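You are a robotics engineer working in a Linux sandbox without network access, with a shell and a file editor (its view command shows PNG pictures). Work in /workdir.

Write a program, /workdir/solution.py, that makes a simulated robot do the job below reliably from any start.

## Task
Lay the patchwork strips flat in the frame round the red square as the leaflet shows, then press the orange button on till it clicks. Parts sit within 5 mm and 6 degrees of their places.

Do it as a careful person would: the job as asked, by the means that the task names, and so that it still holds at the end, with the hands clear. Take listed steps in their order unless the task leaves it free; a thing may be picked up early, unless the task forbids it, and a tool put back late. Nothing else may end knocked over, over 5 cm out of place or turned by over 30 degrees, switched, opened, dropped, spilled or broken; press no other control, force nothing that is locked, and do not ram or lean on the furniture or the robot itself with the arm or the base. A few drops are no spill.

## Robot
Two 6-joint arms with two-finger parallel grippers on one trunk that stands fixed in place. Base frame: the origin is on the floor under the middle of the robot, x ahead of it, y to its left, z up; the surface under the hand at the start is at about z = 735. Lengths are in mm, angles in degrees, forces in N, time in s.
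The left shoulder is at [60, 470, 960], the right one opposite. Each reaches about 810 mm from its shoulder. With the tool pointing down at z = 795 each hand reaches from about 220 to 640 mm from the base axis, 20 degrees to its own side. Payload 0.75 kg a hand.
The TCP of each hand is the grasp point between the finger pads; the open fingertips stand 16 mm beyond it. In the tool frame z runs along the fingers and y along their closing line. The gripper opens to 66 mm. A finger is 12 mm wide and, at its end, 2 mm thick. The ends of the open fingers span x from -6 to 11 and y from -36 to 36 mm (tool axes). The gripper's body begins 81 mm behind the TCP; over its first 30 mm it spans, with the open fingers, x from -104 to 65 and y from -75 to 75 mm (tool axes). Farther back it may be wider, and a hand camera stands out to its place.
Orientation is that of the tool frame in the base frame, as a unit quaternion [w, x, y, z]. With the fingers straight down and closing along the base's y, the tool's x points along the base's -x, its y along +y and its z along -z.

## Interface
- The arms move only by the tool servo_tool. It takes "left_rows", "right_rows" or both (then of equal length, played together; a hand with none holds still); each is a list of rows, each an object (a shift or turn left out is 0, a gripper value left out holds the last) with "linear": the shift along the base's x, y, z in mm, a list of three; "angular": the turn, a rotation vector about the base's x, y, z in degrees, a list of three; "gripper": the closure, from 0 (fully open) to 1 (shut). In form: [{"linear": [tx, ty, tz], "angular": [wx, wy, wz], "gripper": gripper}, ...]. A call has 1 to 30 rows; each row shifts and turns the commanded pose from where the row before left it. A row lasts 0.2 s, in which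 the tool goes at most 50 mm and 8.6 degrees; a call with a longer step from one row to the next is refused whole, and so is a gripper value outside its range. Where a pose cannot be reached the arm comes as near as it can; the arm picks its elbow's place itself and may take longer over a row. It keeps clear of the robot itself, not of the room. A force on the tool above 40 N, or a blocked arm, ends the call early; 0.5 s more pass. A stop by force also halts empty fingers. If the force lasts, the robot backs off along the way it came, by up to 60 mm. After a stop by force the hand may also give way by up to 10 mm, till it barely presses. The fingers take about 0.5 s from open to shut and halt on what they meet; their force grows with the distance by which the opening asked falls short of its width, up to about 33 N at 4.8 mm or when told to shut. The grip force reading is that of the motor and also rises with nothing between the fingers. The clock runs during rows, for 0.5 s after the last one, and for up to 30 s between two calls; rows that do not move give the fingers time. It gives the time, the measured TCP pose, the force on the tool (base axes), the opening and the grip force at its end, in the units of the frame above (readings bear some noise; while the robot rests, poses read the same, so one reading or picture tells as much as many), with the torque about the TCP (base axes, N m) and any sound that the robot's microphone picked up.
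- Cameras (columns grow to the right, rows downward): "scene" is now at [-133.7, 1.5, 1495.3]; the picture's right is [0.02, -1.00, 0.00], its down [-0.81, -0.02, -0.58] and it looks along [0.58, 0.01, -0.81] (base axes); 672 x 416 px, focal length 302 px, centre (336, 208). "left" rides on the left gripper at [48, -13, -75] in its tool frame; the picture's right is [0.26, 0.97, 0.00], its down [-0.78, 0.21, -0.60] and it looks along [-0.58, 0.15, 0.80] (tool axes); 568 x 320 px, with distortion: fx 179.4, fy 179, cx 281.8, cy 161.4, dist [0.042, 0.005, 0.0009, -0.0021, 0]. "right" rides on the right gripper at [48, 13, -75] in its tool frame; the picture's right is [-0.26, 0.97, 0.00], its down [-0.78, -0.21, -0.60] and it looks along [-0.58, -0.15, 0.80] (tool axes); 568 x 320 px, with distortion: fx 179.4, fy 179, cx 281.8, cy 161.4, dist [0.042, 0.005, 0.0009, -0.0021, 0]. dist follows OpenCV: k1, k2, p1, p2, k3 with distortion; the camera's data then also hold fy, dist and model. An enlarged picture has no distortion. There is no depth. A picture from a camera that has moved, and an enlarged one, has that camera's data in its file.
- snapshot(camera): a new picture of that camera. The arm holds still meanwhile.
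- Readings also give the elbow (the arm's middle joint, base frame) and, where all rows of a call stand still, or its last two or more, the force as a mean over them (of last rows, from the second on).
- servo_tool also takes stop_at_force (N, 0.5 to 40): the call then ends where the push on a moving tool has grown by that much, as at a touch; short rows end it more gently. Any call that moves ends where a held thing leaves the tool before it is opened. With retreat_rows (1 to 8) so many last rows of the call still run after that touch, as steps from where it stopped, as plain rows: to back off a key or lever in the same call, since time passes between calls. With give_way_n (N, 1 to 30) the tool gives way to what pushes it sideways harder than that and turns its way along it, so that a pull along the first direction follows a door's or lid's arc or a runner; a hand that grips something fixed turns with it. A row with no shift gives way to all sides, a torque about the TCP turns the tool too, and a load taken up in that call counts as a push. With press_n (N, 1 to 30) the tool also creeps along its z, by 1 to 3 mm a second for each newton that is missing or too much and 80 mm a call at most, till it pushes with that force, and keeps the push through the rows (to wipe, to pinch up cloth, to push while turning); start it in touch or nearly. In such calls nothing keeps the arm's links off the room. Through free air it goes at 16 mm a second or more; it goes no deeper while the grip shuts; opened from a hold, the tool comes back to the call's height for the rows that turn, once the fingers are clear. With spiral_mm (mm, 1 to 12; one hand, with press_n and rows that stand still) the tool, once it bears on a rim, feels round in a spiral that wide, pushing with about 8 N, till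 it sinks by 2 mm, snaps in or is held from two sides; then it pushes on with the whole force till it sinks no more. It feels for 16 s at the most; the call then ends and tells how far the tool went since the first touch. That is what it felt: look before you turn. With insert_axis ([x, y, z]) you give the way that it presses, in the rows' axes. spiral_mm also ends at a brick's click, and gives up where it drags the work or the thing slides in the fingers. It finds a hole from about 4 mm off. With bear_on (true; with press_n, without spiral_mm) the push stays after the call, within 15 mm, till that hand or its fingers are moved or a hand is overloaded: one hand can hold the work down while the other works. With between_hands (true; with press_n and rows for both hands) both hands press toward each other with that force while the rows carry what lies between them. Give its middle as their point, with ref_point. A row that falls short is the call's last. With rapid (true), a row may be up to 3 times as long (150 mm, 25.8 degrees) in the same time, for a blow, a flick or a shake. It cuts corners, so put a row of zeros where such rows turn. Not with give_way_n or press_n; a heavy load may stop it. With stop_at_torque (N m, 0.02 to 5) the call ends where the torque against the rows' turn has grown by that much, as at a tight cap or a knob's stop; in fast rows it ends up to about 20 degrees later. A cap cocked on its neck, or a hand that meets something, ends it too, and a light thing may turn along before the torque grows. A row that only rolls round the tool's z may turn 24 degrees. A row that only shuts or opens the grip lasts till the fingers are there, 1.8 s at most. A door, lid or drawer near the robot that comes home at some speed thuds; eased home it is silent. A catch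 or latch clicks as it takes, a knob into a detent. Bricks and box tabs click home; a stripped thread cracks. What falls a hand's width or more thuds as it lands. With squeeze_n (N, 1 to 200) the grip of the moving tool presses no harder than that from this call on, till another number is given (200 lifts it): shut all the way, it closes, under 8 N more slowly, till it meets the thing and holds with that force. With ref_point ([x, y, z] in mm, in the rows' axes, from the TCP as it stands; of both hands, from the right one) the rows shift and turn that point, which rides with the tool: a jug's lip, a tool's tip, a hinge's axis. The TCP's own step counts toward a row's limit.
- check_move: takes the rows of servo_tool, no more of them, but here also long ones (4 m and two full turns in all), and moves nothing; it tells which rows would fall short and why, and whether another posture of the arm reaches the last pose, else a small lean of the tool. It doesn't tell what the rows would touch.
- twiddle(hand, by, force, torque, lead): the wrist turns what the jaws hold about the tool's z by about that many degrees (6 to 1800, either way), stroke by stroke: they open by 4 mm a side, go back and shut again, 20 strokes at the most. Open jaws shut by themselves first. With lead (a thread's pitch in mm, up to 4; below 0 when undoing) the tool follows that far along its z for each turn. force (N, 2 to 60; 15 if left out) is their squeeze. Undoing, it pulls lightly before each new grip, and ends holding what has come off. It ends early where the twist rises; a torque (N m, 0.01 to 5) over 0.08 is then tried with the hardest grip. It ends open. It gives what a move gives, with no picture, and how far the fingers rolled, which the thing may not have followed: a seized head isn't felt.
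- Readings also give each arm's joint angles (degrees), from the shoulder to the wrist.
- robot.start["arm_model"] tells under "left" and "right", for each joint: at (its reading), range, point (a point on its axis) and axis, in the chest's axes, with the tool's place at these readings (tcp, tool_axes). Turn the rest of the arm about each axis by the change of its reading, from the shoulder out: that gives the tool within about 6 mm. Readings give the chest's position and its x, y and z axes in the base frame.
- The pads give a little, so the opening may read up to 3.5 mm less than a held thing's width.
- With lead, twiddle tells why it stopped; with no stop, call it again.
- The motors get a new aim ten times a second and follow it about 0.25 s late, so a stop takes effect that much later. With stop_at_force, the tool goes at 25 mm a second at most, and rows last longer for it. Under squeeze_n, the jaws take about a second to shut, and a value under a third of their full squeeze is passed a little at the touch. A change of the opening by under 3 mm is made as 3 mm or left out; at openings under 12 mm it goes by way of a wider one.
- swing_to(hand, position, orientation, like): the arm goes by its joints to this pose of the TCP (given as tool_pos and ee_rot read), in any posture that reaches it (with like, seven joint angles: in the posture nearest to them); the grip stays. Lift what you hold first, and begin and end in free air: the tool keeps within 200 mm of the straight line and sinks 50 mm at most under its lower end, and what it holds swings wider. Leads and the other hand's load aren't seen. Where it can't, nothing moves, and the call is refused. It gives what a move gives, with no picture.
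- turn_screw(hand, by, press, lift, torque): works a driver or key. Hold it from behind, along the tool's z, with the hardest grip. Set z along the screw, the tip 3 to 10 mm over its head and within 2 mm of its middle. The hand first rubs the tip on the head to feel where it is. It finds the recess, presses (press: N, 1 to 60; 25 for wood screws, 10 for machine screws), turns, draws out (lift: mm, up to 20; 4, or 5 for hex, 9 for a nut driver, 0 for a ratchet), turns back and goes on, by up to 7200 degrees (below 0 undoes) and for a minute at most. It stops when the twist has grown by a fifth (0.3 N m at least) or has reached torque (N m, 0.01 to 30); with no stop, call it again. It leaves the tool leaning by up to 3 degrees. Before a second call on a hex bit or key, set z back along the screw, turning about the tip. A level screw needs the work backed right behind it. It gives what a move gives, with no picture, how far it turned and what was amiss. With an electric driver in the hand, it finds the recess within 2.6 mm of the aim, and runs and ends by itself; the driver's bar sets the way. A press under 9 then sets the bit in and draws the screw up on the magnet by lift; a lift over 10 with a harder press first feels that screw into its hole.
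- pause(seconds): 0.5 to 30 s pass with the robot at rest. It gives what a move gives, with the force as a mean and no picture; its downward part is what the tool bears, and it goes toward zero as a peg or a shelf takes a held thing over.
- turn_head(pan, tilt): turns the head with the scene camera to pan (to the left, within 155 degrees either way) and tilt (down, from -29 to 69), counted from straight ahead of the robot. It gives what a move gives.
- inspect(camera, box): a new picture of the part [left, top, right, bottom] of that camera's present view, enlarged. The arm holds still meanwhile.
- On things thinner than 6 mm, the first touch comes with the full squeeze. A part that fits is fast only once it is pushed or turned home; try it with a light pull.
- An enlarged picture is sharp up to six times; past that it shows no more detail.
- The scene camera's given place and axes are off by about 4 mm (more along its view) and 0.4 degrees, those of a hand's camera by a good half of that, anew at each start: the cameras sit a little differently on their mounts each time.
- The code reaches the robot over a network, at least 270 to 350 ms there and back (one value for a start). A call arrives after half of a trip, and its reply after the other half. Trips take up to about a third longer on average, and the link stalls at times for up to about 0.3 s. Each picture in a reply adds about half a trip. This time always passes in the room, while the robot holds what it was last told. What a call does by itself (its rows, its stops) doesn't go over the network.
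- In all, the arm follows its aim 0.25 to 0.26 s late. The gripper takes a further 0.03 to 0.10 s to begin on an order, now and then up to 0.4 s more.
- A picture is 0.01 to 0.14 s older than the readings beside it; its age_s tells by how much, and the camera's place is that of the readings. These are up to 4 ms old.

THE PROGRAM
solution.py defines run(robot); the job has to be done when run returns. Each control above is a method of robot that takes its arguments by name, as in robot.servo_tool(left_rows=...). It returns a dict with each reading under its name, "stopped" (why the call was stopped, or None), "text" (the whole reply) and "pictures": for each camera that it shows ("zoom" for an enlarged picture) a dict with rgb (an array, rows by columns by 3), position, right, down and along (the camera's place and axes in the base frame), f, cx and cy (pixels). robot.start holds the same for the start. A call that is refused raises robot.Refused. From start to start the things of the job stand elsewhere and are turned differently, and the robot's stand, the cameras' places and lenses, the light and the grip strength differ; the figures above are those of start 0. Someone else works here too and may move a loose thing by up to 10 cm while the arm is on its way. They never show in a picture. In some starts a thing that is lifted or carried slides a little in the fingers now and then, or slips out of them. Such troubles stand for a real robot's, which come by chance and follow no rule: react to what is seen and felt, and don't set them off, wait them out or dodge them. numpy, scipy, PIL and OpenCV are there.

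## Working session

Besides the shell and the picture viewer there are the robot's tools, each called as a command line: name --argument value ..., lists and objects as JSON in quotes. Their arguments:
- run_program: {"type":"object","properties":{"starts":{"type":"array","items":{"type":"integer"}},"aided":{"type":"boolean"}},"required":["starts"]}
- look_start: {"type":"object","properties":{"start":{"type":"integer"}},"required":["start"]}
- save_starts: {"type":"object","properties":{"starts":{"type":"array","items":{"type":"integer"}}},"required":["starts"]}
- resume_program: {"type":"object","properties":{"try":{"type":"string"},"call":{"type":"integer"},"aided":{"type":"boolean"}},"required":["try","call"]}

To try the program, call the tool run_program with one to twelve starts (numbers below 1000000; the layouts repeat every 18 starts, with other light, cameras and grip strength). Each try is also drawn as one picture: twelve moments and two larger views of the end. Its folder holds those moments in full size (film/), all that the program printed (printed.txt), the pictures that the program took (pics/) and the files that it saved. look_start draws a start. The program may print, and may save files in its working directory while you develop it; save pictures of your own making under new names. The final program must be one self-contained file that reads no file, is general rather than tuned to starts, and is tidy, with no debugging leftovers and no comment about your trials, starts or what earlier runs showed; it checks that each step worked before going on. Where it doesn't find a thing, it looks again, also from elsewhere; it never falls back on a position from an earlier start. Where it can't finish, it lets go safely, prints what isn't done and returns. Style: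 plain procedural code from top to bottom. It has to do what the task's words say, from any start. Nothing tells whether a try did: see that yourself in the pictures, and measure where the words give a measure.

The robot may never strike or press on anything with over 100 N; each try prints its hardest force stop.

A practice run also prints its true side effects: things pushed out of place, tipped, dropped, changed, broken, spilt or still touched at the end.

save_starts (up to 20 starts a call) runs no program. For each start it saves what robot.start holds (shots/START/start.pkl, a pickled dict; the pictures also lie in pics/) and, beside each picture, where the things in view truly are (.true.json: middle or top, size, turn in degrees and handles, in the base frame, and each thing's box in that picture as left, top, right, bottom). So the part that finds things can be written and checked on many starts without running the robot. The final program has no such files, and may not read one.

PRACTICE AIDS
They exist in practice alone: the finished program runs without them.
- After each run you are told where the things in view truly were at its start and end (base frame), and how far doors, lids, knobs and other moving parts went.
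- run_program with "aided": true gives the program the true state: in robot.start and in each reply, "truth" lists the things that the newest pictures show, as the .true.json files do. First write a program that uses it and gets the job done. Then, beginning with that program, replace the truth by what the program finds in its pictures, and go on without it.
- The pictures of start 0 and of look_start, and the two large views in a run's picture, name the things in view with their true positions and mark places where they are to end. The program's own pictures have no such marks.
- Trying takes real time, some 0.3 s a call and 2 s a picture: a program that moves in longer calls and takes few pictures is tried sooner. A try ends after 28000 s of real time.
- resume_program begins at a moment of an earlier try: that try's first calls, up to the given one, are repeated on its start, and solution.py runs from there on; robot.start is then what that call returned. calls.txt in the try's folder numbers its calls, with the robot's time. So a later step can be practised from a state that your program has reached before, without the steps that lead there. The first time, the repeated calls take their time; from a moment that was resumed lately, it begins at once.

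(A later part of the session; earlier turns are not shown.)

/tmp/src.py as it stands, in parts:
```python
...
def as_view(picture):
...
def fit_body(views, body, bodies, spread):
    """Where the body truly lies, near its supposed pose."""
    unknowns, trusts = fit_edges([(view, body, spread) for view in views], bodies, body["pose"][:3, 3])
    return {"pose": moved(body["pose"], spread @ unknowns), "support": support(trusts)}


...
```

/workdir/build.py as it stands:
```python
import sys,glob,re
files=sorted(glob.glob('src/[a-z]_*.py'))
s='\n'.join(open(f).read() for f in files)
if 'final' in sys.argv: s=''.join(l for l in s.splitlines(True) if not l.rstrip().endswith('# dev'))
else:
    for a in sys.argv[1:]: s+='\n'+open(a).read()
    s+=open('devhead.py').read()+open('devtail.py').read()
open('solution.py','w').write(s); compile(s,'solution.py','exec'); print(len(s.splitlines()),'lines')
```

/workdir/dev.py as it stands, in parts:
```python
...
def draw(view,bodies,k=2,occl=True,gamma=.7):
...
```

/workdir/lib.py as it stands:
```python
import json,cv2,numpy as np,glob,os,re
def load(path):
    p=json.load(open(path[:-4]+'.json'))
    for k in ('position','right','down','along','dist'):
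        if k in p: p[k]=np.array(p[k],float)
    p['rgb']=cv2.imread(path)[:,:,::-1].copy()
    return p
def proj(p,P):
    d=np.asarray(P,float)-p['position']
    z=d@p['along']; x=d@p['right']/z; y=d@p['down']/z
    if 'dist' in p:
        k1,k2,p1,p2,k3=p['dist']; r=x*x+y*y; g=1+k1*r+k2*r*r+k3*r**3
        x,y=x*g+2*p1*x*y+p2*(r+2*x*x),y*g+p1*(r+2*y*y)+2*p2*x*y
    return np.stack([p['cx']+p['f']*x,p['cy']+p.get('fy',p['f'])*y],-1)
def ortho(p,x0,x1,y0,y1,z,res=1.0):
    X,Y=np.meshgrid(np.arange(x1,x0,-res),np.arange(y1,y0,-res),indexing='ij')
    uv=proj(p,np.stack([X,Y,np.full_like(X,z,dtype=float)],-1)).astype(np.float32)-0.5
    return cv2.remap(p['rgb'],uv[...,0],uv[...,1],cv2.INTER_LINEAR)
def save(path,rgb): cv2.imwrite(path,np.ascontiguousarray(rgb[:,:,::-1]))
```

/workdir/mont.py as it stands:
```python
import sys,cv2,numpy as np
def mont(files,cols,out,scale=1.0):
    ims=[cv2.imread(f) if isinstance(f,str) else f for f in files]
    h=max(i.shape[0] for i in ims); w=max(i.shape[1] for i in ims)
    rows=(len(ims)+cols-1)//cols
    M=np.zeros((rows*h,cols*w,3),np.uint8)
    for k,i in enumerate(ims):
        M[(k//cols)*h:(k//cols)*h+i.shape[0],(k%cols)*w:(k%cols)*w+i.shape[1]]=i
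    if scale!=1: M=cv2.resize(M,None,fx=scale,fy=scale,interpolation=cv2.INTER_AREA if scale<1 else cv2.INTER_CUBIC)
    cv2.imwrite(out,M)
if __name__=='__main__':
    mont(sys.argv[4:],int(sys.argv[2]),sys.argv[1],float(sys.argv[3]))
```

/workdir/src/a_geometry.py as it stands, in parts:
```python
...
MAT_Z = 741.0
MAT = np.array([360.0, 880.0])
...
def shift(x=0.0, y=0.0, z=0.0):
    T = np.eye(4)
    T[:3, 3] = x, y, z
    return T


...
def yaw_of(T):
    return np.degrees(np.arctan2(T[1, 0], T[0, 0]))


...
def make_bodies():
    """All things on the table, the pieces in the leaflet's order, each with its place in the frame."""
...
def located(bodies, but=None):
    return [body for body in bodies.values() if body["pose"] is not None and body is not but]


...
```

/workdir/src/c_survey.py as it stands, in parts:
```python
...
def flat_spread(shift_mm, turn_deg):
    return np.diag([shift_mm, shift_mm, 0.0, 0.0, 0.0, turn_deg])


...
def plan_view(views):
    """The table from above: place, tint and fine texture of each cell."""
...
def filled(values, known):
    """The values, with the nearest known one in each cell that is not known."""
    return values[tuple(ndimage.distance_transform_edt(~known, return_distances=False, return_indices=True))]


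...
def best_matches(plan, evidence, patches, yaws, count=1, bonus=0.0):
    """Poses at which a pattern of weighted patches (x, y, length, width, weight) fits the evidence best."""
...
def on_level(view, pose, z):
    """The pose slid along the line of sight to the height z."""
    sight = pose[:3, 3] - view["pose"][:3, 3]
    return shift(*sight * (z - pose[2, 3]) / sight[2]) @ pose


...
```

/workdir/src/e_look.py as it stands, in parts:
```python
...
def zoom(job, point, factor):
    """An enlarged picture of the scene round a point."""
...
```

```bash
cd /workdir && cat src/f_plan.py src/h_task.py devhead.py devtail.py
```

```text
# ---------------------------------------------------------------- choosing grips and resting spots

HIGH_GRIP = 7.0        # a strip is laid held this far down its sides, so the fingers stay above its neighbours
DEEP_GRIP = 11.5
REGRIP = 3.5           # what it costs to set a piece down on the way, against awkward grips
TIPPED = 40.0          # a strip let go at this roll falls flat
WORK_X = 415.0         # how far ahead both hands reach all of the frame


def grips_on(piece):
    """Ways to hold a piece: tool poses in its axes, whether they are fit for laying it, and their costs."""
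    length, _, thick = piece["size"]
    strip = piece["turns"] == 2
    grips = []
    for depth in (HIGH_GRIP, DEEP_GRIP) if strip else (min(DEEP_GRIP, thick - 3.5),):
        room = min(length / 2 - 12, 36 if depth == HIGH_GRIP else 72) * strip
        for lean in range(-35, 50, 7):
            pose = turn(y=-lean) @ DOWN
            pads = apply(pose, [3, 0, TIP - 3])[0]
            lowest = apply(pose, finger_points(0, [0]))[..., 2].min()
            for along in np.unique(np.clip(np.arange(-72, 73, 12), -room, room)):
                cost = 0.5 * (lean / 25) ** 2 + 0.5 * (along / 28) ** 2 + lean / 100
                cost = 4 * cost if not strip else 0.6 * cost - 0.3 if depth == DEEP_GRIP else cost
                for yaw in np.arange(0, 360, 360 / piece["turns"]):
                    grips.append((turn(z=yaw) @ shift(along - pads, 0, thick / 2 - depth - lowest) @ pose,
                                  depth == HIGH_GRIP or not strip, cost))
    return [np.array(column) for column in zip(*grips)]


def pose_cost(arm, poses, opening=0.0, obstacles=()):
    """How awkward each of an array of tool poses is for the arm, and how tight; infinite if impossible."""
    error = np.mean([twist for _, twist in arm["sightings"]], 0)
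    cost = strain(arm, moved(poses, -error)) ** 2
    cost[cost > 1] = np.inf
    possible = np.isfinite(cost)
    if len(obstacles) and possible.any():
        points, bulk = points_at(poses[possible], gripper_points(opening)), gripper_points(opening)[:, 2] < -50
        fixed = [body for body in obstacles if body["name"] in ("mat", "leaflet")]
        room = np.minimum(clearance(points, obstacles), points[..., 2] - TABLE_Z) - 8 * bulk
        tight = (np.maximum(3 - room.min(-1), 0) / 2.5) ** 2
        cost[possible] += np.where(clearance(points[:, bulk], fixed).min(-1) < 8, np.inf, tight)
    return cost


def opening_for(piece):
    return piece["size"][1] + (13 if piece["sure"] and piece["turns"] == 2 else 18)


def frame_goal(bodies):
    """Where the frame is to be drawn to for the work, as near as the mat allows."""
    frame = bodies["frame"]["pose"]
    room = (inverse(bodies["mat"]["pose"]) @ frame)[0, 3] + MAT[0] / 2 - OUTER + 12
    return frame @ shift(-np.clip(frame[0, 3] - WORK_X, 0, max(room, 0)))


def lane(start, end):
    """The space that the frame sweeps between two poses."""
    box = corners([-OUTER, -OUTER, -10], [OUTER, OUTER, 40])
    solid = convex(np.r_[apply(start, box), apply(end, box)], shortest=999)
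    return {"name": "lane", "pose": np.eye(4), "solids": [solid]}


def free_spots(bodies, piece, keep_clear):
    """Poses at which the piece could lie flat with room round it, and how unwelcome each is."""
    mat, count = bodies["mat"], 30000
    random = np.random.default_rng(0)
    local = random.uniform([-MAT[0] / 2, -MAT[1] / 2 - 100, 0], [MAT[0] / 2 + 60, MAT[1] / 2 + 100, 0], (count, 3))
    spots = as_poses(np.c_[apply(mat["pose"], local), random.uniform(0, 180, count), np.zeros((count, 2))]) @ DOWN
    half = piece["size"] / 2
    ends = points_at(spots, corners(-half, half)[::2])
    edge = beyond(mat, MAT / 2, ends)
    on_mat, on_table = edge.max(1) < -8, (edge.min(1) > 15) & (edge.max(1) < 110)
    on_table &= beyond(mat, MAT / 2, spots[:, :3, 3]) > 25
    spots[:, 2, 3] = np.where(on_mat, MAT_Z, TABLE_Z) + half[2]
    brink = apply(inverse(mat["pose"]), ends)[..., 0].min(1) + MAT[0] / 2
    usable = (on_mat | on_table) & (brink > 8)
    spots, cost = spots[usable], (1.0 * on_table + 0.5 * ramp(brink, 50, 0))[usable]
    spine = points_at(spots, np.linspace(-1, 1, int(half[0] / 8) + 1)[:, None] * (half[0] - half[1]) * X)
    room = clearance(spine, [b for b in located(bodies, but=piece) if b is not mat] + keep_clear).min(1)
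    room = np.minimum(room, clearance(spine, [bodies["leaflet"]]).min(1) - 35) - 1.3 * half[1]
    spots, cost = spots[room > 15], (cost + ramp(room, 28, 12))[room > 15]
    # Only spots near the middle are in reach of both hands, so more of those are kept.
    kept = np.argsort((30 + abs(spots[:, 1, 3])) ** 2 * random.random(len(spots)))[:350]
    return spots[kept], cost[kept]


def resting(piece):
    """The piece's pose without its roll about its own length."""
    return piece["pose"] @ turn(x=-roll_of(piece["pose"]))


def on_side(piece):
    return piece["turns"] == 2 and abs(roll_of(piece["pose"])) > 50


def quarter_roll(bodies, piece):
    """For a strip on its side, its roll by which it has tipped away from the mat's nearest edge; else 0."""
    sides = beyond(bodies["mat"], MAT / 2, apply(resting(piece), [Y, -Y]))
    return 0 if not on_side(piece) else -90 if sides[0] > sides[1] else 90


def plan_move(job, piece, frame_pose, keep_clear):
    """The first move on the best way of a piece to its place; with spaces to keep clear, a move out of them."""
    bodies, arms = job["bodies"], job["arms"]
    others, opening = located(bodies, but=piece), opening_for(piece)
    grips, fit_to_lay, grip_cost = grips_on(piece)
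    flips = np.array([turn(z=yaw) for yaw in np.arange(0, 360, 360 / piece["turns"])])[:, None]
    roll = quarter_roll(bodies, piece)

    # The fingers may also come down aslant: the piece rolls square to them as they shut.
    slants = np.array([0, -8, 8, -16, 16, -24, 24])
    takes = np.array([turn(x=slant) @ grips for slant in slants])
    take = np.array([pose_cost(arm, resting(piece) @ takes, opening, others) for arm in arms])
    take += (slants[:, None] / 12) ** 2 + grip_cost
    if piece["turns"] == 2:
        take[:, 1 if piece["sure"] or roll else 0:, fit_to_lay] = np.inf
        take[:, :, ~fit_to_lay] += 2 * bool(roll)
    place = frame_pose @ piece["place"]
    lay = np.array([pose_cost(arm, shift(z=8) @ place @ flips @ grips, opening, [bodies["mat"], bodies["leaflet"]])
                    for arm in arms])
    lay[:, :, ~fit_to_lay | (points_at(grips, gripper_points(0)[48:])[..., 2].min(1) < 22)] = np.inf

    options = []
    direct = take[:, 0] + lay.min(1) + (0 if piece["sure"] and not keep_clear else np.inf)
    a, g = np.unravel_index(direct.argmin(), direct.shape)
    options.append((direct[a, g], a, g, "frame", piece["place"] @ flips[lay[a, :, g].argmin(), 0]))
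    if direct.min() > REGRIP:
        spots, spot_cost = free_spots(bodies, piece, keep_clear)
        there = np.array([pose_cost(arm, spots[:, None] @ grips) for arm in arms]) + grip_cost
        onward = lay.min(1)[:, None]
        for _ in range(3):
            rest = spot_cost + REGRIP + (there + onward).min((0, 2))
            down = (there - grip_cost + rest[:, None]).min(1, initial=np.inf)
            down = down.reshape(len(arms), -1, len(flips)).min(2).repeat(len(flips), 1)
            onward = np.minimum(onward, down[:, None])
        rest = np.minimum(rest, 50) + np.linalg.norm(spots[:, :3, 3] - piece["pose"][:3, 3], axis=1) / 400
        tipped = shift(z=4) @ turn(x=TIPPED * np.sign(roll)) if roll else np.eye(4)
        ends = spots[:, None] @ flips[:, 0] @ tipped
        for a, arm in enumerate(arms):
            chosen = np.argsort(take[a].min(0))[:np.isfinite(take[a].min(0)).sum()]
            tools = ends[:, :, None] @ turn(x=-roll) @ grips[chosen]
            total = take[a].min(0)[chosen] + rest[:, None, None] + np.zeros(tools.shape[:3])
            best = np.unravel_index(np.argsort(total + pose_cost(arm, tools), axis=None)[:1500], total.shape)
            totals = total[best] + pose_cost(arm, tools[best], opening, others)
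            options += [(cost, a, chosen[k], "mat", inverse(bodies["mat"]["pose"]) @ ends[n, f])
                        for cost, n, f, k in sorted(zip(totals, *best))[:1]]
    cost, a, g, base, end = min(options, key=lambda option: option[0])
    note("PLAN", piece["name"], arms[a]["name"], base, "cost", cost, "direct", direct.min(), "grip", as_numbers(grips[g])[[0, 3, 4]], "slant", slants[take[a, :, g].argmin()], "roll", roll, (bodies[base]["pose"] @ end)[:2, 3])  # dev
    if np.isinf(cost):
        raise Setback(f"the {piece['name']} is out of reach")
    slant = take[a, :, g].argmin() * (base == "mat")
    return {"arm": arms[a], "take": takes[slant, g], "roll": roll, "base": bodies[base], "end": end}

# ---------------------------------------------------------------- the job

MOST_TRIES = 12        # for any one piece, and for the frame


def in_place(bodies, piece):
    return piece["laid"] and near_place(bodies, piece) and misfit(bodies, piece).max() < 5


def try_once_more(body):
    body["tries"] += 1
    return body["tries"] <= MOST_TRIES


def next_step(job):
    """Does what the table, as last seen, calls for; false when the job is done or cannot be done."""
    bodies, frame, button = job["bodies"], job["bodies"]["frame"], job["bodies"]["orange button"]
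    todo = [piece for piece in pieces(bodies) if not in_place(bodies, piece)]
    begun = any(near_place(bodies, piece) for piece in pieces(bodies))
    goal = frame_goal(bodies)
    draw = (inverse(goal) @ frame["pose"])[0, 3]
    if begun or draw < 20:
        goal, draw = frame["pose"], 0
    space = lane(frame["pose"], goal)
    in_way = [piece for piece in todo[0 if draw else 1:] if piece["pose"] is not None
              and not near_place(bodies, piece) and clearance(corners_of(piece, piece["pose"]), [space]).min() < (6 if draw else -8)]
    askew = [piece for piece in todo if near_place(bodies, piece) and piece["turns"] == 2]
    back = (inverse(frame["pose"]) @ job.get("frame's place", frame["pose"]))[0, 3]
    body = (in_way or [frame] * bool(draw) or askew[::-1] or todo or [frame if button["clicked"] else button])[0]
    if not try_once_more(body):
        return False
    if in_way:
        move_piece(job, body, goal, [space])
    elif draw:
        job.setdefault("frame's place", frame["pose"])
        slide_frame(job, -draw)
    elif askew and body["tries"] % 5:
        push_home(job, body)
    elif todo and body["pose"] is None:
        search_from_above(job, body)
    elif todo:
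        move_piece(job, body, goal, [])
    elif not button["clicked"]:
        press_home(job, button)
    elif back > 15:
        slide_frame(job, back)
    else:
        return False
    return True


def run(robot):
    arms = [make_arm(robot, "left", 1), make_arm(robot, "right", -1)]
    job = {"robot": robot, "bodies": make_bodies(), "arms": arms}
    bodies = job["bodies"]
    DEV["job"] = job  # dev
    busy, setbacks = True, 0
    while busy and setbacks < 15:
        try:
            if bodies["leaflet"]["pose"] is None:
                for arm in arms:
                    follow(arm, line(arm["read"], parking_pose(arm), 40))
                first_look(job)
            for arm in arms:
                withdraw(job, arm)
            look_round(job)
            for arm in arms:
                if not arm["sightings"]:
                    calibrate(job, arm)
                    withdraw(job, arm)
            busy, setbacks = next_step(job), 0
        except (Setback, robot.Refused) as setback:
            print("Looking again:", setback)
            note("SETBACK", setback)  # dev
            setbacks += 1

    left = [piece["name"] for piece in pieces(bodies) if not in_place(bodies, piece)]
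    if left:
        print("Not done. Not in place:", ", ".join(left))
    elif not bodies["orange button"]["clicked"]:
        print("Not done: the button has not clicked.")
    else:
        print("Done: the strips lie in the frame and the button has clicked on.")


# ---- dev helpers
def dev_truth(body):
    for t in BOT.truth or []:
        w=t['name'].split()[0]
        if (body['name']=='frame' and w=='patchwork') or ('size' in body and w==body['colour'] and (w in('red','orange') or abs(max(t['size'])-body['size'][0])<3)): return t
DEV={'off':np.zeros(3)}
def dev_err(body,pose):
    t=dev_truth(body)
    if t is None: return ''
    per=360/body.get('turns',4)
    return 'ERR %s yaw %.1f tilt %.0f/%s'%(pose[:3,3]-t['centre']-DEV['off'],(yaw_of(pose)-t['yaw']+per/2)%per-per/2,np.degrees(np.arccos(min(1,pose[2,2]))),t['tilt'])
def dev_draw(view,bodies,k=1.5):
    im=cv2.resize((255*(view['rgb']/255)**.7).astype(np.uint8),None,fx=k,fy=k,interpolation=cv2.INTER_CUBIC)
    eye=view['pose'][:3,3]
    for b in bodies:
        if b['name']=='leaflet': continue
        m,h,n,_=outline(eye,b)
        ok=~hidden(eye,m,[o for o in bodies if o is not b]+[c for c in view['covers'] if c['name']!=b['name']],2.5)
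        A=(project(view,m-h*.4)+.5)*k-.5; B=(project(view,m+h*.4)+.5)*k-.5
        for a,c in zip(A[ok],B[ok]):
            if abs(a).max()<4000 and abs(c).max()<4000: cv2.line(im,tuple((a*16).astype(int)),tuple((c*16).astype(int)),(255,0,255) if b.get('mark') else (0,255,255),1,cv2.LINE_AA,4)
    return im[:,:,::-1]
def dev_look(job,arm,piece,tool,near,far,fits,best,n):
    T=best['trusts']; f=lambda l:'%.2f/%d'%(support(l),sum(map(len,l)))
    note('    look',twist_between(tool,best['tool']),'marks',f(T[:n-1]),'fing',f(T[n-1:n]),*(['piece',f(T[-2:-1]),f(T[-1:]),'g',best['guess'],[round(float(x['support']),2) for x in fits],twist_between(piece['pose'] if not arm['held'] else best['tool']@arm['grip'],best['pose']),dev_err(piece,best['pose'])] if piece else []))
    ch=best['tool']@inverse(tool); B=located(job['bodies'],but=piece)+([dict(piece,pose=best['pose'],mark=1)] if piece else [])+[fingertips(arm,best['tool'])]
    cv=lambda v:[dict(c,pose=ch@c['pose']) for c in v['covers']]
    cv2.imwrite('look%04d.jpg'%BOT.n,np.hstack([dev_draw(dict(near,pose=ch@near['pose'],covers=cv(near)),B,1.3),dev_draw(dict(far,covers=cv(far)),B,1)[:416]]) if far['rgb'].shape[0]>=416 else np.hstack([dev_draw(dict(near,pose=ch@near['pose'],covers=cv(near)),B,1.3)[:far['rgb'].shape[0]],dev_draw(dict(far,covers=cv(far)),B,1)]))
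def dev_round(job,close):
    B=job['bodies']; t=dev_truth(B['frame']); out=[]
    if t: DEV['off']=np.r_[B['frame']['pose'][:2,3]-t['centre'][:2],0]
    for p in pieces(B):
        if near_place(B,p):
            d=(inverse(B['frame']['pose'])@p['pose'])[:3,3]-p['place'][:3,3]; per=360/p['turns']
            y=(yaw_of(p['pose'])-yaw_of(place_of(B,p))+per/2)%per-per/2; q=dev_truth(p)
            out.append('%s%d(%.1f %.1f %.1fd%s)'%(p['colour'][:2],p['size'][0],d[0],d[1],y,'' if p['sure'] else ' UP'))
            if q and t:
                e=apply(turn(z=-yaw_of(B['frame']['pose'])),np.array(q['centre'])-[*t['centre'][:2],MAT_Z])-p['place'][:3,3]
                if np.abs(e-d).max()>1.4: out[-1]+='!%s'%e
    note('ROUND frame',B['frame']['pose'][:2,3],yaw_of(B['frame']['pose']),' '.join(out))
    cv2.imwrite('round%04d.jpg'%BOT.n,dev_draw(close,located(B)))

def dev_step(job,arm,piece,label):
    B=job['bodies']; P=place_of(B,piece); keep=BOT.truth; BOT.truth=BOT.last.get('truth'); q,t=dev_truth(piece),dev_truth(B['frame']); BOT.truth=keep
    out=[]
    if arm['held']: out+=['think',(inverse(P)@true_pose(arm)@arm['grip'])[:3,3]]
    if q and t:
        per=360/piece['turns']; F=shift(*t['centre'][:2],MAT_Z)@turn(z=yaw_of(B['frame']['pose']))
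        out+=['true',apply(inverse(F@piece['place']),q['centre']),'yaw %.1f tilt %s'%((q['yaw']-yaw_of(P)+per/2)%per-per/2,q['tilt'])]
    note('   >',label,*out,'F',arm['force'])
def dev_case(job,arm,piece,doubt,near,far,guesses):
    q=dev_truth(piece) if piece else None
    c=dict(n=BOT.n,doubt=doubt,piece=piece and piece['name'],poses={k:(b['pose'],b['sure']) for k,b in job['bodies'].items()},tool=true_pose(arm),opening=arm['opening'],held=bool(arm['held']),
      near={k:v for k,v in near.items() if k!='rgb'},far={k:v for k,v in far.items() if k!='rgb'},guesses=guesses(piece) if piece else None,truth=q,off=DEV['off'],grip=arm.get('grip'))
    _pickle.dump(c,open('cases.pkl','ab'))


# ---- dev only
import pickle as _pickle, time as _time
LOG=[]; _run=run; _OUT=open('notes.txt','w'); _T0=_time.time()
np.set_printoptions(precision=1,suppress=True,linewidth=200)
class _Proxy:
    def __init__(s,r): s._r=r; s.start=r.start; s.Refused=r.Refused; s.n=0; s.truth=r.start.get('truth'); s.last=r.start
    def __getattr__(s,name):
        def call(**kw):
            out=getattr(s._r,name)(**kw); s.n+=1
            if out.get('pictures') and 'truth' in out: s.truth=out['truth']
            if 'left_tool_pos' in out: s.last=out
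            LOG.append(dict(n=s.n,name=name,kw=kw,out={k:v for k,v in out.items() if k!='pictures'}))
            if out.get('stopped'): note('STOPPED',out['stopped'])
            return out
        return call
def note(*a):
    print(BOT.n,*[round(float(x),2) if isinstance(x,(float,np.floating)) else x for x in a],file=_OUT,flush=True)
def run(robot):
    global BOT
    BOT=_Proxy(robot); open('source.py','w').write(open('solution.py').read())
    try: _run(BOT)
    finally:
        _pickle.dump(LOG,open('log.pkl','wb')); print('calls',BOT.n,'real',round(_time.time()-_T0),'cpu',round(_time.process_time()))
```

```bash
cd /workdir && cat src/g_hands.py; cat show.sh rng.sh ed.py
```

```text
# ---------------------------------------------------------------- handling the pieces

CARRY_Z = MAT_Z + PIN_TOP + 15    # the underside of what is carried


def lowest_point(arm, tool):
    """The height of the fingers' ends, or of the underside of what they hold."""
    points = corners_of(arm["held"], arm["grip"]) if arm["held"] else finger_points(arm["opening"], [0])
    return apply(tool, points)[..., 2].min()


def raised(arm, tool, least=0.0):
    """The tool pose lifted to where it can travel, and by least at any rate."""
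    return shift(z=max(CARRY_Z - lowest_point(arm, tool), least)) @ tool


def holds_something(arm):
    return arm["held"] is not None and arm["opening"] > 8


def take_up(job, piece, plan):
    arm, bodies = plan["arm"], job["bodies"]
    was_flat, planned = piece["sure"], resting(piece)
    travel(job, arm, raised(arm, resting(piece) @ plan["take"], 35), opening_for(piece) + 14)
    look_at_lying(job, arm, piece, 2.0)
    turned = np.linalg.norm(twist_between(planned, resting(piece))[3:])
    if turned > 15 or quarter_roll(bodies, piece) != plan["roll"] or was_flat and not piece["sure"]:
        raise Setback(f"the {piece['name']} lies otherwise than it seemed")
    go_straight(arm, shift(z=19) @ resting(piece) @ plan["take"], within=3, opening=opening_for(piece))
    look_at_lying(job, arm, piece, 0.7)
    go_straight(arm, resting(piece) @ plan["take"], step=5, within=1.5 if plan["base"] is bodies["frame"] else 2.5)
    piece["handled"] = True
    set_fingers(arm, 0)

    # The fingers centre the piece and square it up; only its place and pitch between them stay as they were.
    spin = turn(z=yaw_of(plan["take"] @ turn(z=90)) - 90)
    grip = inverse(true_pose(arm)) @ resting(piece) @ spin
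    along = unit(grip[:3, 0] * [1, 0, 1])
    grip[:3] = np.c_[along, Y, np.cross(along, Y), grip[:3, 3] * [1, 0, 1]]
    arm.update(held=piece, grip=grip @ inverse(spin) @ turn(x=plan["roll"]))
    arm["refuge"] = piece["pose"] if plan["base"] is bodies["frame"] else plan["base"]["pose"] @ plan["end"]
    note("  shut", arm["opening"], "depth", corners_of(piece, piece["pose"])[:, 2].max() - apply(true_pose(arm), finger_points(20, [0]))[..., 2].min())  # dev
    piece.update(sure=False, laid=False)
    go_straight(arm, raised(arm, true_pose(arm), 20), step=9)
    if not holds_something(arm):
        raise Setback(f"the {piece['name']} is not in the fingers")


def tool_for(arm, plan, offset):
    """The tool pose that brings the held piece to its end, shifted by offset."""
    return shift(*offset) @ plan["base"]["pose"] @ plan["end"] @ inverse(arm["grip"])


def carry(job, plan, offset):
    arm = plan["arm"]
    travel(job, arm, raised(arm, tool_for(arm, plan, offset), 20))
    if not holds_something(arm):
        raise Setback(f"the {arm['held']['name']} slipped out")
    look_at_held(job, arm, 2.0)


def release(arm, gap=10.0):
    piece = arm["held"]
    piece["pose"] = true_pose(arm) @ arm["grip"]
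    arm["held"] = None
    set_fingers(arm, arm["opening"] + gap)


def set_aside(job, piece, plan):
    """Sets the held piece down on a free spot; a strip that lay on its side is let go so that it falls flat."""
    arm = plan["arm"]
    carry(job, plan, 0 * Z)
    go_straight(arm, tool_for(arm, plan, 10 * Z))
    go_straight(arm, tool_for(arm, plan, 1.5 * Z), step=4, free=False)
    release(arm)
    if plan["roll"]:
        back = -unit(true_pose(arm)[:3, 2] * [1, 1, 0])
        go_straight(arm, shift(*20 * back + Z) @ true_pose(arm), step=5, free=False)


def lay_strip(job, piece, plan):
    """Lowers the held strip a little outside its place, slides it up against the others and lets it go."""
    arm = plan["arm"]
    carry(job, plan, 6 * place_of(job["bodies"], piece)[:3, 1])
    along, outward = place_of(job["bodies"], piece)[:3, :2].T
    # An end that is to lie against the frame's wall is kept a little away from it.
    ease = (piece["ring"] == len(RINGS)) * inverse(piece["place"])[0, 3] / 10 * along
    go_straight(arm, tool_for(arm, plan, ease + 6 * outward + (THICK + 4) * Z), within=2.5)
    look_at_held(job, arm, 0.7)
    fingers = apply(tool_for(arm, plan, 0 * Z), finger_points(WIDTH, [0]))[..., 2].min()
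    height = np.clip(MAT_Z + FLOOR + THICK + 2 - fingers, WALL - FLOOR + 1 if piece["ring"] == len(RINGS) else 6, 11)
    go_straight(arm, tool_for(arm, plan, ease + 6 * outward + height * Z), step=4, within=1.7)
    dev_step(job, arm, piece, "low %.1f" % height)  # dev
    go_straight(arm, tool_for(arm, plan, ease - 3.5 * outward + height * Z), step=2, free=False)
    dev_step(job, arm, piece, "snug")  # dev
    stopped_at = np.clip(twist_between(tool_for(arm, plan, 0 * Z), true_pose(arm))[:3] @ outward, -1.5, 0.5)
    go_straight(arm, tool_for(arm, plan, ease + stopped_at * outward + (height - 1) * Z), within=1.7, free=False)
    dev_step(job, arm, piece, "easy")  # dev
    release(arm, 6)
    dev_step(job, arm, piece, "free")  # dev
    piece["pose"] = place_of(job["bodies"], piece)


def height_left(arm, plan):
    return (true_pose(arm) - tool_for(arm, plan, 0 * Z))[2, 3]


def find_pin(job, piece, plan):
    """Lowers the held square or button till the pin is in its hole; misses are followed by tries round about."""
    arm, is_square = plan["arm"], piece["ring"] == 0
    clear = PIN_TOP - piece["place"][2, 3] + piece["size"][2] / 2
    for attempt in range(8):
        spot = apply(turn(z=137 * attempt), 1.3 * np.sqrt(attempt) * X)
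        go_straight(arm, tool_for(arm, plan, spot + (clear + 6) * Z), step=5, within=3)
        look_at_held(job, arm, 0.7)
        line_up(arm, tool_for(arm, plan, spot + (clear - 2) * Z))
        dev_step(job, arm, piece, "over")  # dev
        bear_down(arm, 13)
        dev_step(job, arm, piece, "on")  # dev
        if is_square:
            go_straight(arm, shift(z=-10) @ true_pose(arm), step=2, free=False)
        if arm["clicks"] or height_left(arm, plan) < clear - (7 if is_square else 3):
            return
        go_straight(arm, shift(z=7) @ true_pose(arm), step=3, free=False)
    raise Setback(f"the {piece['name']} does not go onto the pin")


def press_till_click(arm, button):
    for force in (14, 19, 24, 29):
        if not arm["clicks"]:
            bear_down(arm, force)
            note("PRESS", force, arm["clicks"], arm["read"][:3, 3])  # dev
    button["clicked"] = arm["clicks"] > 0


def fit_on_pin(job, piece, plan):
    arm = plan["arm"]
    carry(job, plan, 0 * Z)
    arm["clicks"] = 0
    find_pin(job, piece, plan)
    if piece["ring"] == 0:
        go_straight(arm, shift(z=-height_left(arm, plan)) @ true_pose(arm), step=2, free=False)
    else:
        press_till_click(arm, piece)
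    dev_step(job, arm, piece, "home")  # dev
    release(arm)
    piece["pose"] = place_of(job["bodies"], piece)


def withdraw(job, arm):
    """Puts down what the hand still holds, and takes the arm out of the scene camera's way."""
    if holds_something(arm):
        back = arm["refuge"] @ inverse(arm["grip"])
        go_straight(arm, raised(arm, true_pose(arm), 5), step=10)
        travel(job, arm, raised(arm, back, 20))
        go_straight(arm, shift(z=2) @ back, step=5, free=False)
        release(arm)
    elif arm["held"]:
        arm["held"]["pose"], arm["held"] = None, None
    if np.linalg.norm(twist_between(arm["read"], parking_pose(arm))[:3]) > 50:
        go_straight(arm, raised(arm, true_pose(arm), 15), step=10, within=9)
        travel(job, arm, parking_pose(arm))


def look_after(job, arm, piece):
    """Lifts the hand off a piece in the frame, and looks how it and its neighbours have come to lie."""
    bodies = job["bodies"]
    go_straight(arm, raised(arm, true_pose(arm), 15), step=8)
    set_fingers(arm, 55)
    piece.update(sure=False, laid=False)
    fit = look_at_lying(job, arm, piece, 0.7)
    check_laid(bodies, fit["views"], but=piece)
    piece["laid"] = piece["sure"] and near_place(bodies, piece) and misfit(bodies, piece).max() < 3.5
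    note("AFTER", piece["name"], piece["laid"], misfit(bodies, piece), fit["support"])  # dev


def move_piece(job, piece, frame_pose, keep_clear):
    plan = plan_move(job, piece, frame_pose, keep_clear)
    take_up(job, piece, plan)
    if plan["base"] is job["bodies"]["mat"]:
        set_aside(job, piece, plan)
        return
    if piece["turns"] == 2:
        lay_strip(job, piece, plan)
    else:
        fit_on_pin(job, piece, plan)
    look_after(job, plan["arm"], piece)


def stances_at_edge(opening, depth):
    """Tool poses with the fingers' ends so deep against an edge that runs along y, to push it along x."""
    stances = []
    for yaw in range(0, 360, 180 if opening else 45):
        for lean in range(-36, 43, 6):
            pose = turn(z=yaw) @ turn(y=-lean) @ DOWN
            fingers = apply(pose, finger_points(opening, np.linspace(0, 0.4, 15))).reshape(-1, 3)
            lowest = fingers[:, 2].min()
            front = fingers[fingers[:, 2] < lowest + max(depth - 1.5, 0.3), 0].max()
            stances.append(shift(-front, 0, -depth - lowest) @ pose)
    return np.array(stances)


def stand_by(job, edge, opening, depth, first, last):
    """Brings the handier arm's fingers to an edge in the frame's axes, for a stroke between two offsets from it.

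    Returns the arm and its pose at the end of the stroke.
    """
    bodies, frame = job["bodies"], job["bodies"]["frame"]
    strokes = edge @ np.array([shift(*first), shift(*last)]) @ stances_at_edge(opening, depth)[:, None]
    leans = np.degrees(np.arccos(-strokes[:, 0, 2, 2].clip(-1, 1)))
    costs = np.array([pose_cost(arm, frame["pose"] @ strokes, opening, [bodies["mat"], bodies["leaflet"]]).max(1)
                      for arm in job["arms"]]) + 0.5 * (leans / 25) ** 2
    if np.isinf(costs.min()):
        raise Setback("out of reach")
    a, k = np.unravel_index(costs.argmin(), costs.shape)
    arm, (start, end) = job["arms"][a], strokes[k]
    note("STAND", arm["name"], as_numbers(frame["pose"] @ end), costs.min())  # dev
    travel(job, arm, raised(arm, frame["pose"] @ start, 20), opening)
    locate_hand(job, arm, 2.0)
    go_straight(arm, shift(z=14) @ frame["pose"] @ start, within=2.5)
    locate_hand(job, arm, 0.7)
    go_straight(arm, frame["pose"] @ start, step=5, within=1.7)
    return arm, frame["pose"] @ end


def slide_frame(job, distance):
    """Draws the frame nearer, or pushes it away, by its near wall with two spread fingers."""
    frame = job["bodies"]["frame"]
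    edge, depth = (shift(-OUTER, 0, WALL), 9) if distance > 0 else (shift(-INNER, 0, WALL) @ turn(z=180), 6.5)
    note("SLIDE", distance)  # dev
    arm, end = stand_by(job, edge, WIDEST, depth, -5 * X, abs(distance) * X)
    error = error_near(arm, arm["read"])
    # The drag holds the fingers back, and on a pull it would lift them over the wall; their aim allows for that.
    against = shift(4, 0, 0) if distance > 0 else shift(-4, 0, -6)
    follow(arm, [against @ pose for pose in line(arm["read"], moved(end, -error), 5)], free=False)
    note("      slid", twist_between(moved(end, -error), arm["read"]), arm["force"])  # dev
    arm["sightings"].append((arm["read"], error))
    go_straight(arm, shift(*-4 * np.sign(distance) * frame["pose"][:3, 0] + 2 * Z) @ true_pose(arm), step=2)
    move_frame(job, frame["pose"] @ shift(distance))


def push_home(job, piece):
    """Pushes a strip that sticks out of its place by its side or its end, or presses down what stands proud."""
    bodies, (length, width, thick) = job["bodies"], piece["size"]
    out = misfit(bodies, piece)
    side = np.argmax(np.r_[out[:3], np.minimum(out[3], 2.5)])
    note("PUSH", piece["name"], side, out)  # dev
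    if side == 3:
        tipped = (inverse(place_of(bodies, piece)) @ piece["pose"])[0, 2]
        edge = piece["place"] @ shift(np.clip(-15 * tipped, -0.3, 0.3) * length, 0, thick / 2)
        arm, end = stand_by(job, edge, 0, 0, (out[3] + 5) * Z, -7 * Z)
    else:
        edge = piece["place"] @ turn(z=(-90, 180, 0)[side]) @ shift(-(length if side else width) / 2, 0, thick / 2)
        opening = 0 if side else min(length - 20, WIDEST)
        arm, end = stand_by(job, edge, opening, 9 if piece["ring"] < 3 else 5, -(out[side] + 6) * X,
                            (0.7 if side else 3.5) * X)
    start = true_pose(arm)
    dev_step(job, arm, piece, "ready")  # dev
    go_straight(arm, end, step=2, free=False)
    dev_step(job, arm, piece, "pushed")  # dev
    go_straight(arm, start, step=4, free=False)
    piece["pose"] = place_of(bodies, piece)
    look_after(job, arm, piece)


def press_home(job, button):
    """Presses with shut fingers on the button that sits on the pin but has not clicked."""
    arm, end = stand_by(job, button["place"] @ shift(z=button["size"][2] / 2), 0, 0, 11 * Z, 2 * Z)
    line_up(arm, end)
    arm["clicks"] = 0
    press_till_click(arm, button)
    look_after(job, arm, button)
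#!/bin/bash
# key lines of a run
grep -E "${2:-PLAN|SETBACK|AFTER|PUSH|PRESS|SHORT|SLIDE|weak|STOPPED}" $1/notes.txt | cut -c1-${3:-190}
#!/bin/bash
awk -v a=$2 -v b=$3 '$1>=a && $1<=b' $1/notes.txt | grep -v "ROUND\| frame \[" | tr -s ' ' | cut -c1-${4:-170}
def sub(f,old,new):
    s=open(f).read(); assert s.count(old)==1,(f,s.count(old),old); open(f,'w').write(s.replace(old,new))
def func(f,name,new):
    import re
    s=open(f).read(); m=re.search(r'^def %s\(.*?(?=^\S|\Z)'%name,s[0:].replace('\ndef %s('%name,'\ndef %s('%name),re.S|re.M) if 0 else None
    i=s.index('def %s('%name); m=re.search(r'\n\n\n(?=\S)|\n\n(?=# ---)',s[i:]); j=i+m.start() if m else len(s.rstrip('\n'))
    new=new.strip('\n')
    open(f,'w').write(s[:i]+new+s[j:] if new else s[:i].rstrip('\n')+s[j:])
```

```bash
cd /workdir && cat dev.py && python3 build.py && time python3 t5.py
```

```text
import glob,pickle,re,json,time,sys
import lib
from lib import load,save
from mont import mont
for _f in sorted(glob.glob('/workdir/src/[a-y]_*.py')): exec(compile(open(_f).read(),_f,'exec'))
np.set_printoptions(precision=2,suppress=True,linewidth=200)
def truth_bodies(things):
    B=[]
    for t in things:
        c=t['name'].split()[0]; s=t['size']
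        if c=='patchwork': B.append(dict(name='frame',colour='brown',solids=frame_solids(),pose=shift(*t['centre'][:2],MAT_Z)@turn(z=t['yaw']+90),tilt=0))
        elif c=='orange': pass
        else: B.append(dict(name=f'{c} {int(s[0])}',colour=c,size=np.array(s),cloth=True,solids=[block(s,1.5)],pose=shift(*t['centre'])@turn(z=t['yaw']),tilt=t['tilt']))
    return B
def shot_truth(s):
    T={}
    for c in ['scene','left','right']:
        for t in json.load(open(f'/workdir/shots/{s%18}/pics/000_{c}.true.json'))['things']: T[(t['name'],tuple(t['size']))]=t
    return list(T.values())
def draw(view,bodies,k=2,occl=True,gamma=.7):
    im=cv2.resize((255*(view['rgb']/255)**gamma).astype(np.uint8),None,fx=k,fy=k,interpolation=cv2.INTER_CUBIC)
    eye=view['pose'][:3,3]
    for b in bodies:
        m,h,n,cr=outline(eye,b); rim=~cr
        ok=~hidden(eye,m,[o for o in bodies if o is not b]+(view['covers'] if not any(b is c for c in view['covers']) else []),2.5) if occl else np.ones(len(m),bool)
        A=(project(view,m-h*.6)+.5)*k-.5; B=(project(view,m+h*.6)+.5)*k-.5
        for a,c,r in zip(A[ok],B[ok],rim[ok]):
            if abs(a).max()<4000 and abs(c).max()<4000: cv2.line(im,tuple((a*16).astype(int)),tuple((c*16).astype(int)),(0,255,255) if r else (255,0,255),1,cv2.LINE_AA,4)
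    return im[:,:,::-1]
import kin
def tool_T(r,h):
    p,R=kin.pose(r,h); T=shift(*p); T[:3,:3]=R; return T
def run_pics(run):
    L=[e for e in pickle.load(open(f'{run}/log.pkl','rb')) if e['name'] in('snapshot','inspect')]
    fs=sorted(glob.glob(f'{run}/pics/*.png'),key=lambda f:int(f.split('/')[-1].split('_')[0]))[3:]
    return list(zip(L,fs))
1816 lines
0 0.54 [-4.4  0.7 -2.9 -0.  -0.3 -0.1] [-35.04  -0.13] 22s
1 0.83 [-3.1 -0.  -1.3  0.  -0.2 -0. ] [-35.42  -0.46] 16s
2 0.74 [-4.8 -3.  -1.5  0.2 -0.4 -0. ] [-35.46  -1.69] 16s
3 0.72 [-5.8 -1.3 -0.5  0.1 -0.4 -0.2] [-34.79  -2.32] 16s
      cream 180 d[-2. -1.  0.] tilt 0/0 True sup 0.95 sc 0.59 [0.84 1.01 1.2 ]
4 0.79 [-10.7   1.    4.1   0.1  -0.3   0.1] [-35.81  -0.63] 16s
5 0.85 [ 2.6  0.5 -4.8 -0.1 -0.1 -0.1] [-35.71   0.68] 17s
      green 100 d[-7.  2.  0.] tilt 10/22 False sup 0.61 sc 0.97 [1.]
      orange 25 MISSING
      white 140 d[-1. -4.  0.] tilt 0/0 True sup 0.79 sc 0.76 [0.81 1.03 1.14]
6 0.75 [ 0.5  2.  -1.3 -0.1 -0.  -0. ] [-35.27   0.59] 15s
7 0.73 [-5.   0.9 -1.1 -0.  -0.3 -0.1] [-34.75  -1.27] 14s
      blue 140 d[-7. -0.  2.] tilt 11/90 False sup 0.76 sc 0.96 [1.2]
      orange 25 d[0. 0. 0.] tilt 26/0 False sup 0.81 sc 0.78 [1.12]
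8 0.73 [-3.  -0.2 -5.5  0.1 -0.4 -0. ] [-34.19  -0.43] 16s
9 0.81 [ 0.4 -2.3  3.1  0.1  0.1  0. ] [-35.44  -1.17] 16s
      cream 180 d[-3.  0.  0.] tilt 0/0 True sup 0.92 sc 0.73 [0.84 1.03 1.23]
10 0.80 [-2.7 -0.2 -1.4  0.  -0.2 -0. ] [-35.28  -0.53] 17s
      green 100 d[ 2. -1.  1.] tilt 9/90 False sup 0.57 sc 0.96 [0.98]
11 0.70 [-4.9  0.7 -0.4 -0.1 -0.2  0. ] [-34.88   1.51] 18s
      cream 180 d[-5.  1.  3.] tilt 2/0 False sup 0.60 sc 0.57 [0.41 0.68 0.7 ]
12 0.85 [-2.8  0.9  0.9  0.  -0.1 -0. ] [-35.27  -0.17] 19s
13 0.76 [-1.9 -0.2 -0.2  0.  -0.1 -0. ] [-34.14  -0.47] 14s
14 0.67 [-12.3  -1.3   2.8  -0.1  -0.4  -0.1] [-35.03  -0.56] 19s
15 0.53 [ 1.2  0.9  1.8 -0.   0.1  0. ] [ -35.61 -186.99] 19s
      yellow 160 d[-7.  1.  6.] tilt 0/0 True sup 0.87 sc 0.95 [0.88 1.25]
      blue 140 d[ 7.  3. -6.] tilt 0/0 True sup 0.84 sc 0.85 [0.59 0.63 1.23]
      yellow 100 d[ 3.  5. -6.] tilt 0/0 True sup 0.86 sc 0.87 [1.17]
      teal 60 MISSING
      orange 25 d[0. 0. 0.] tilt 21/0 False sup 0.80 sc 0.79 [1.11]
      cream 180 d[ 2.  3. -2.] tilt 1/0 False sup 0.92 sc 0.86 [0.98 1.12 1.3 ]
16 0.68 [-1.   0.7 -5.1  0.  -0.2  0. ] [-35.4   -0.65] 20s
      cream 180 d[-1.  0.  0.] tilt 0/0 True sup 0.90 sc 0.68 [0.81 1.01 1.19]
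17 0.83 [-1.1 -0.9  0.4  0.1 -0.   0. ] [-35.49  -1.06] 17s
      pink 60 d[-1.  0.  1.] tilt 7/90 False sup 0.70 sc 0.96 [1.1]
      cream 180 d[-0. -0.  0.] tilt 0/0 True sup 0.90 sc 0.80 [0.81 1.1  1.26]
real	5m8.671s
user	6m0.632s
sys	0m2.341s
```

```bash
cd /workdir && cat > t19.py <<'E'
from dev import *
ims=[]
for s in map(int,sys.argv[1:]):
    fs=sorted(glob.glob(f'runs/00{4 if s<9 else 7}_start{s}/pics/*zoom.png')); fs=fs[1:] if s<9 else fs[:3]
    V=[as_view(load(fs[k])) for k in (0,2,1)]
    B,P,g=pickle.load(open(f'shots/{s}/W.pkl','rb'))
    for k in (0,1): V[k]['pose']=P; ims.append(draw(V[k],located(B),1))
    B=make_bodies(); plan=plan_view(V); g=np.median(plan['tints'][plan['seen']],0)[:2]
    for v in V: v['grey']=g
    mat,(a,b)=B['mat'],MAT
    light = filled(plan["tints"][..., 2], plan["seen"])
    con = np.clip(light - ndimage.gaussian_filter(light, 6), -0.06, 0.06)
    border = [patch for side in (-1, 1) for out in (-1, 1) for patch in ((side * (a / 2 + 7 * out), 0, 12, b, out), (0, side * (b / 2 + 7 * out), a, 12, out))]
    for sc,pose in best_matches(plan, con * plan["seen"], border, np.arange(-12, 12.1, 1.0), 6):
        f=fit_body(V, dict(mat, pose=on_level(V[0], pose @ shift(z=8), MAT_Z)), [], flat_spread(5, 0.6))
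        print(s,round(float(sc),3),f['pose'][:2,3],round(yaw_of(f['pose']),1),round(f['support'],2))
mont(ims,2,'pics/m.png')
E
python3 t19.py 15 5 0
```

```text
15 0.289 [477.04 -15.07] -0.3 0.51
15 0.211 [ 476.12 -199.74] -0.3 0.52
15 0.209 [504.94 -13.48] 0.4 0.21
15 0.172 [439.01 -13.99] 1.0 0.18
15 0.16 [478.   174.08] -0.3 0.45
15 0.157 [656.19 173.32] -0.1 0.21
5 0.249 [426.53 -51.11] -0.1 0.78
5 0.179 [426.96 128.22] -0.1 0.58
5 0.151 [504.7  127.76] -0.4 0.2
5 0.15 [504.73 -50.98] -0.1 0.24
5 0.144 [426.44 -90.56] -0.1 0.61
5 0.143 [426.83  96.72] -0.1 0.53
0 0.279 [471.79  -9.99] 0.0 0.48
0 0.212 [ 471.01 -194.45] -0.1 0.44
0 0.206 [471.72 174.85] -0.1 0.44
0 0.168 [471.85 311.27] -0.0 0.42
0 0.164 [471.68 134.4 ] -0.0 0.38
0 0.154 [471.49 119.91] -0.1 0.37
```

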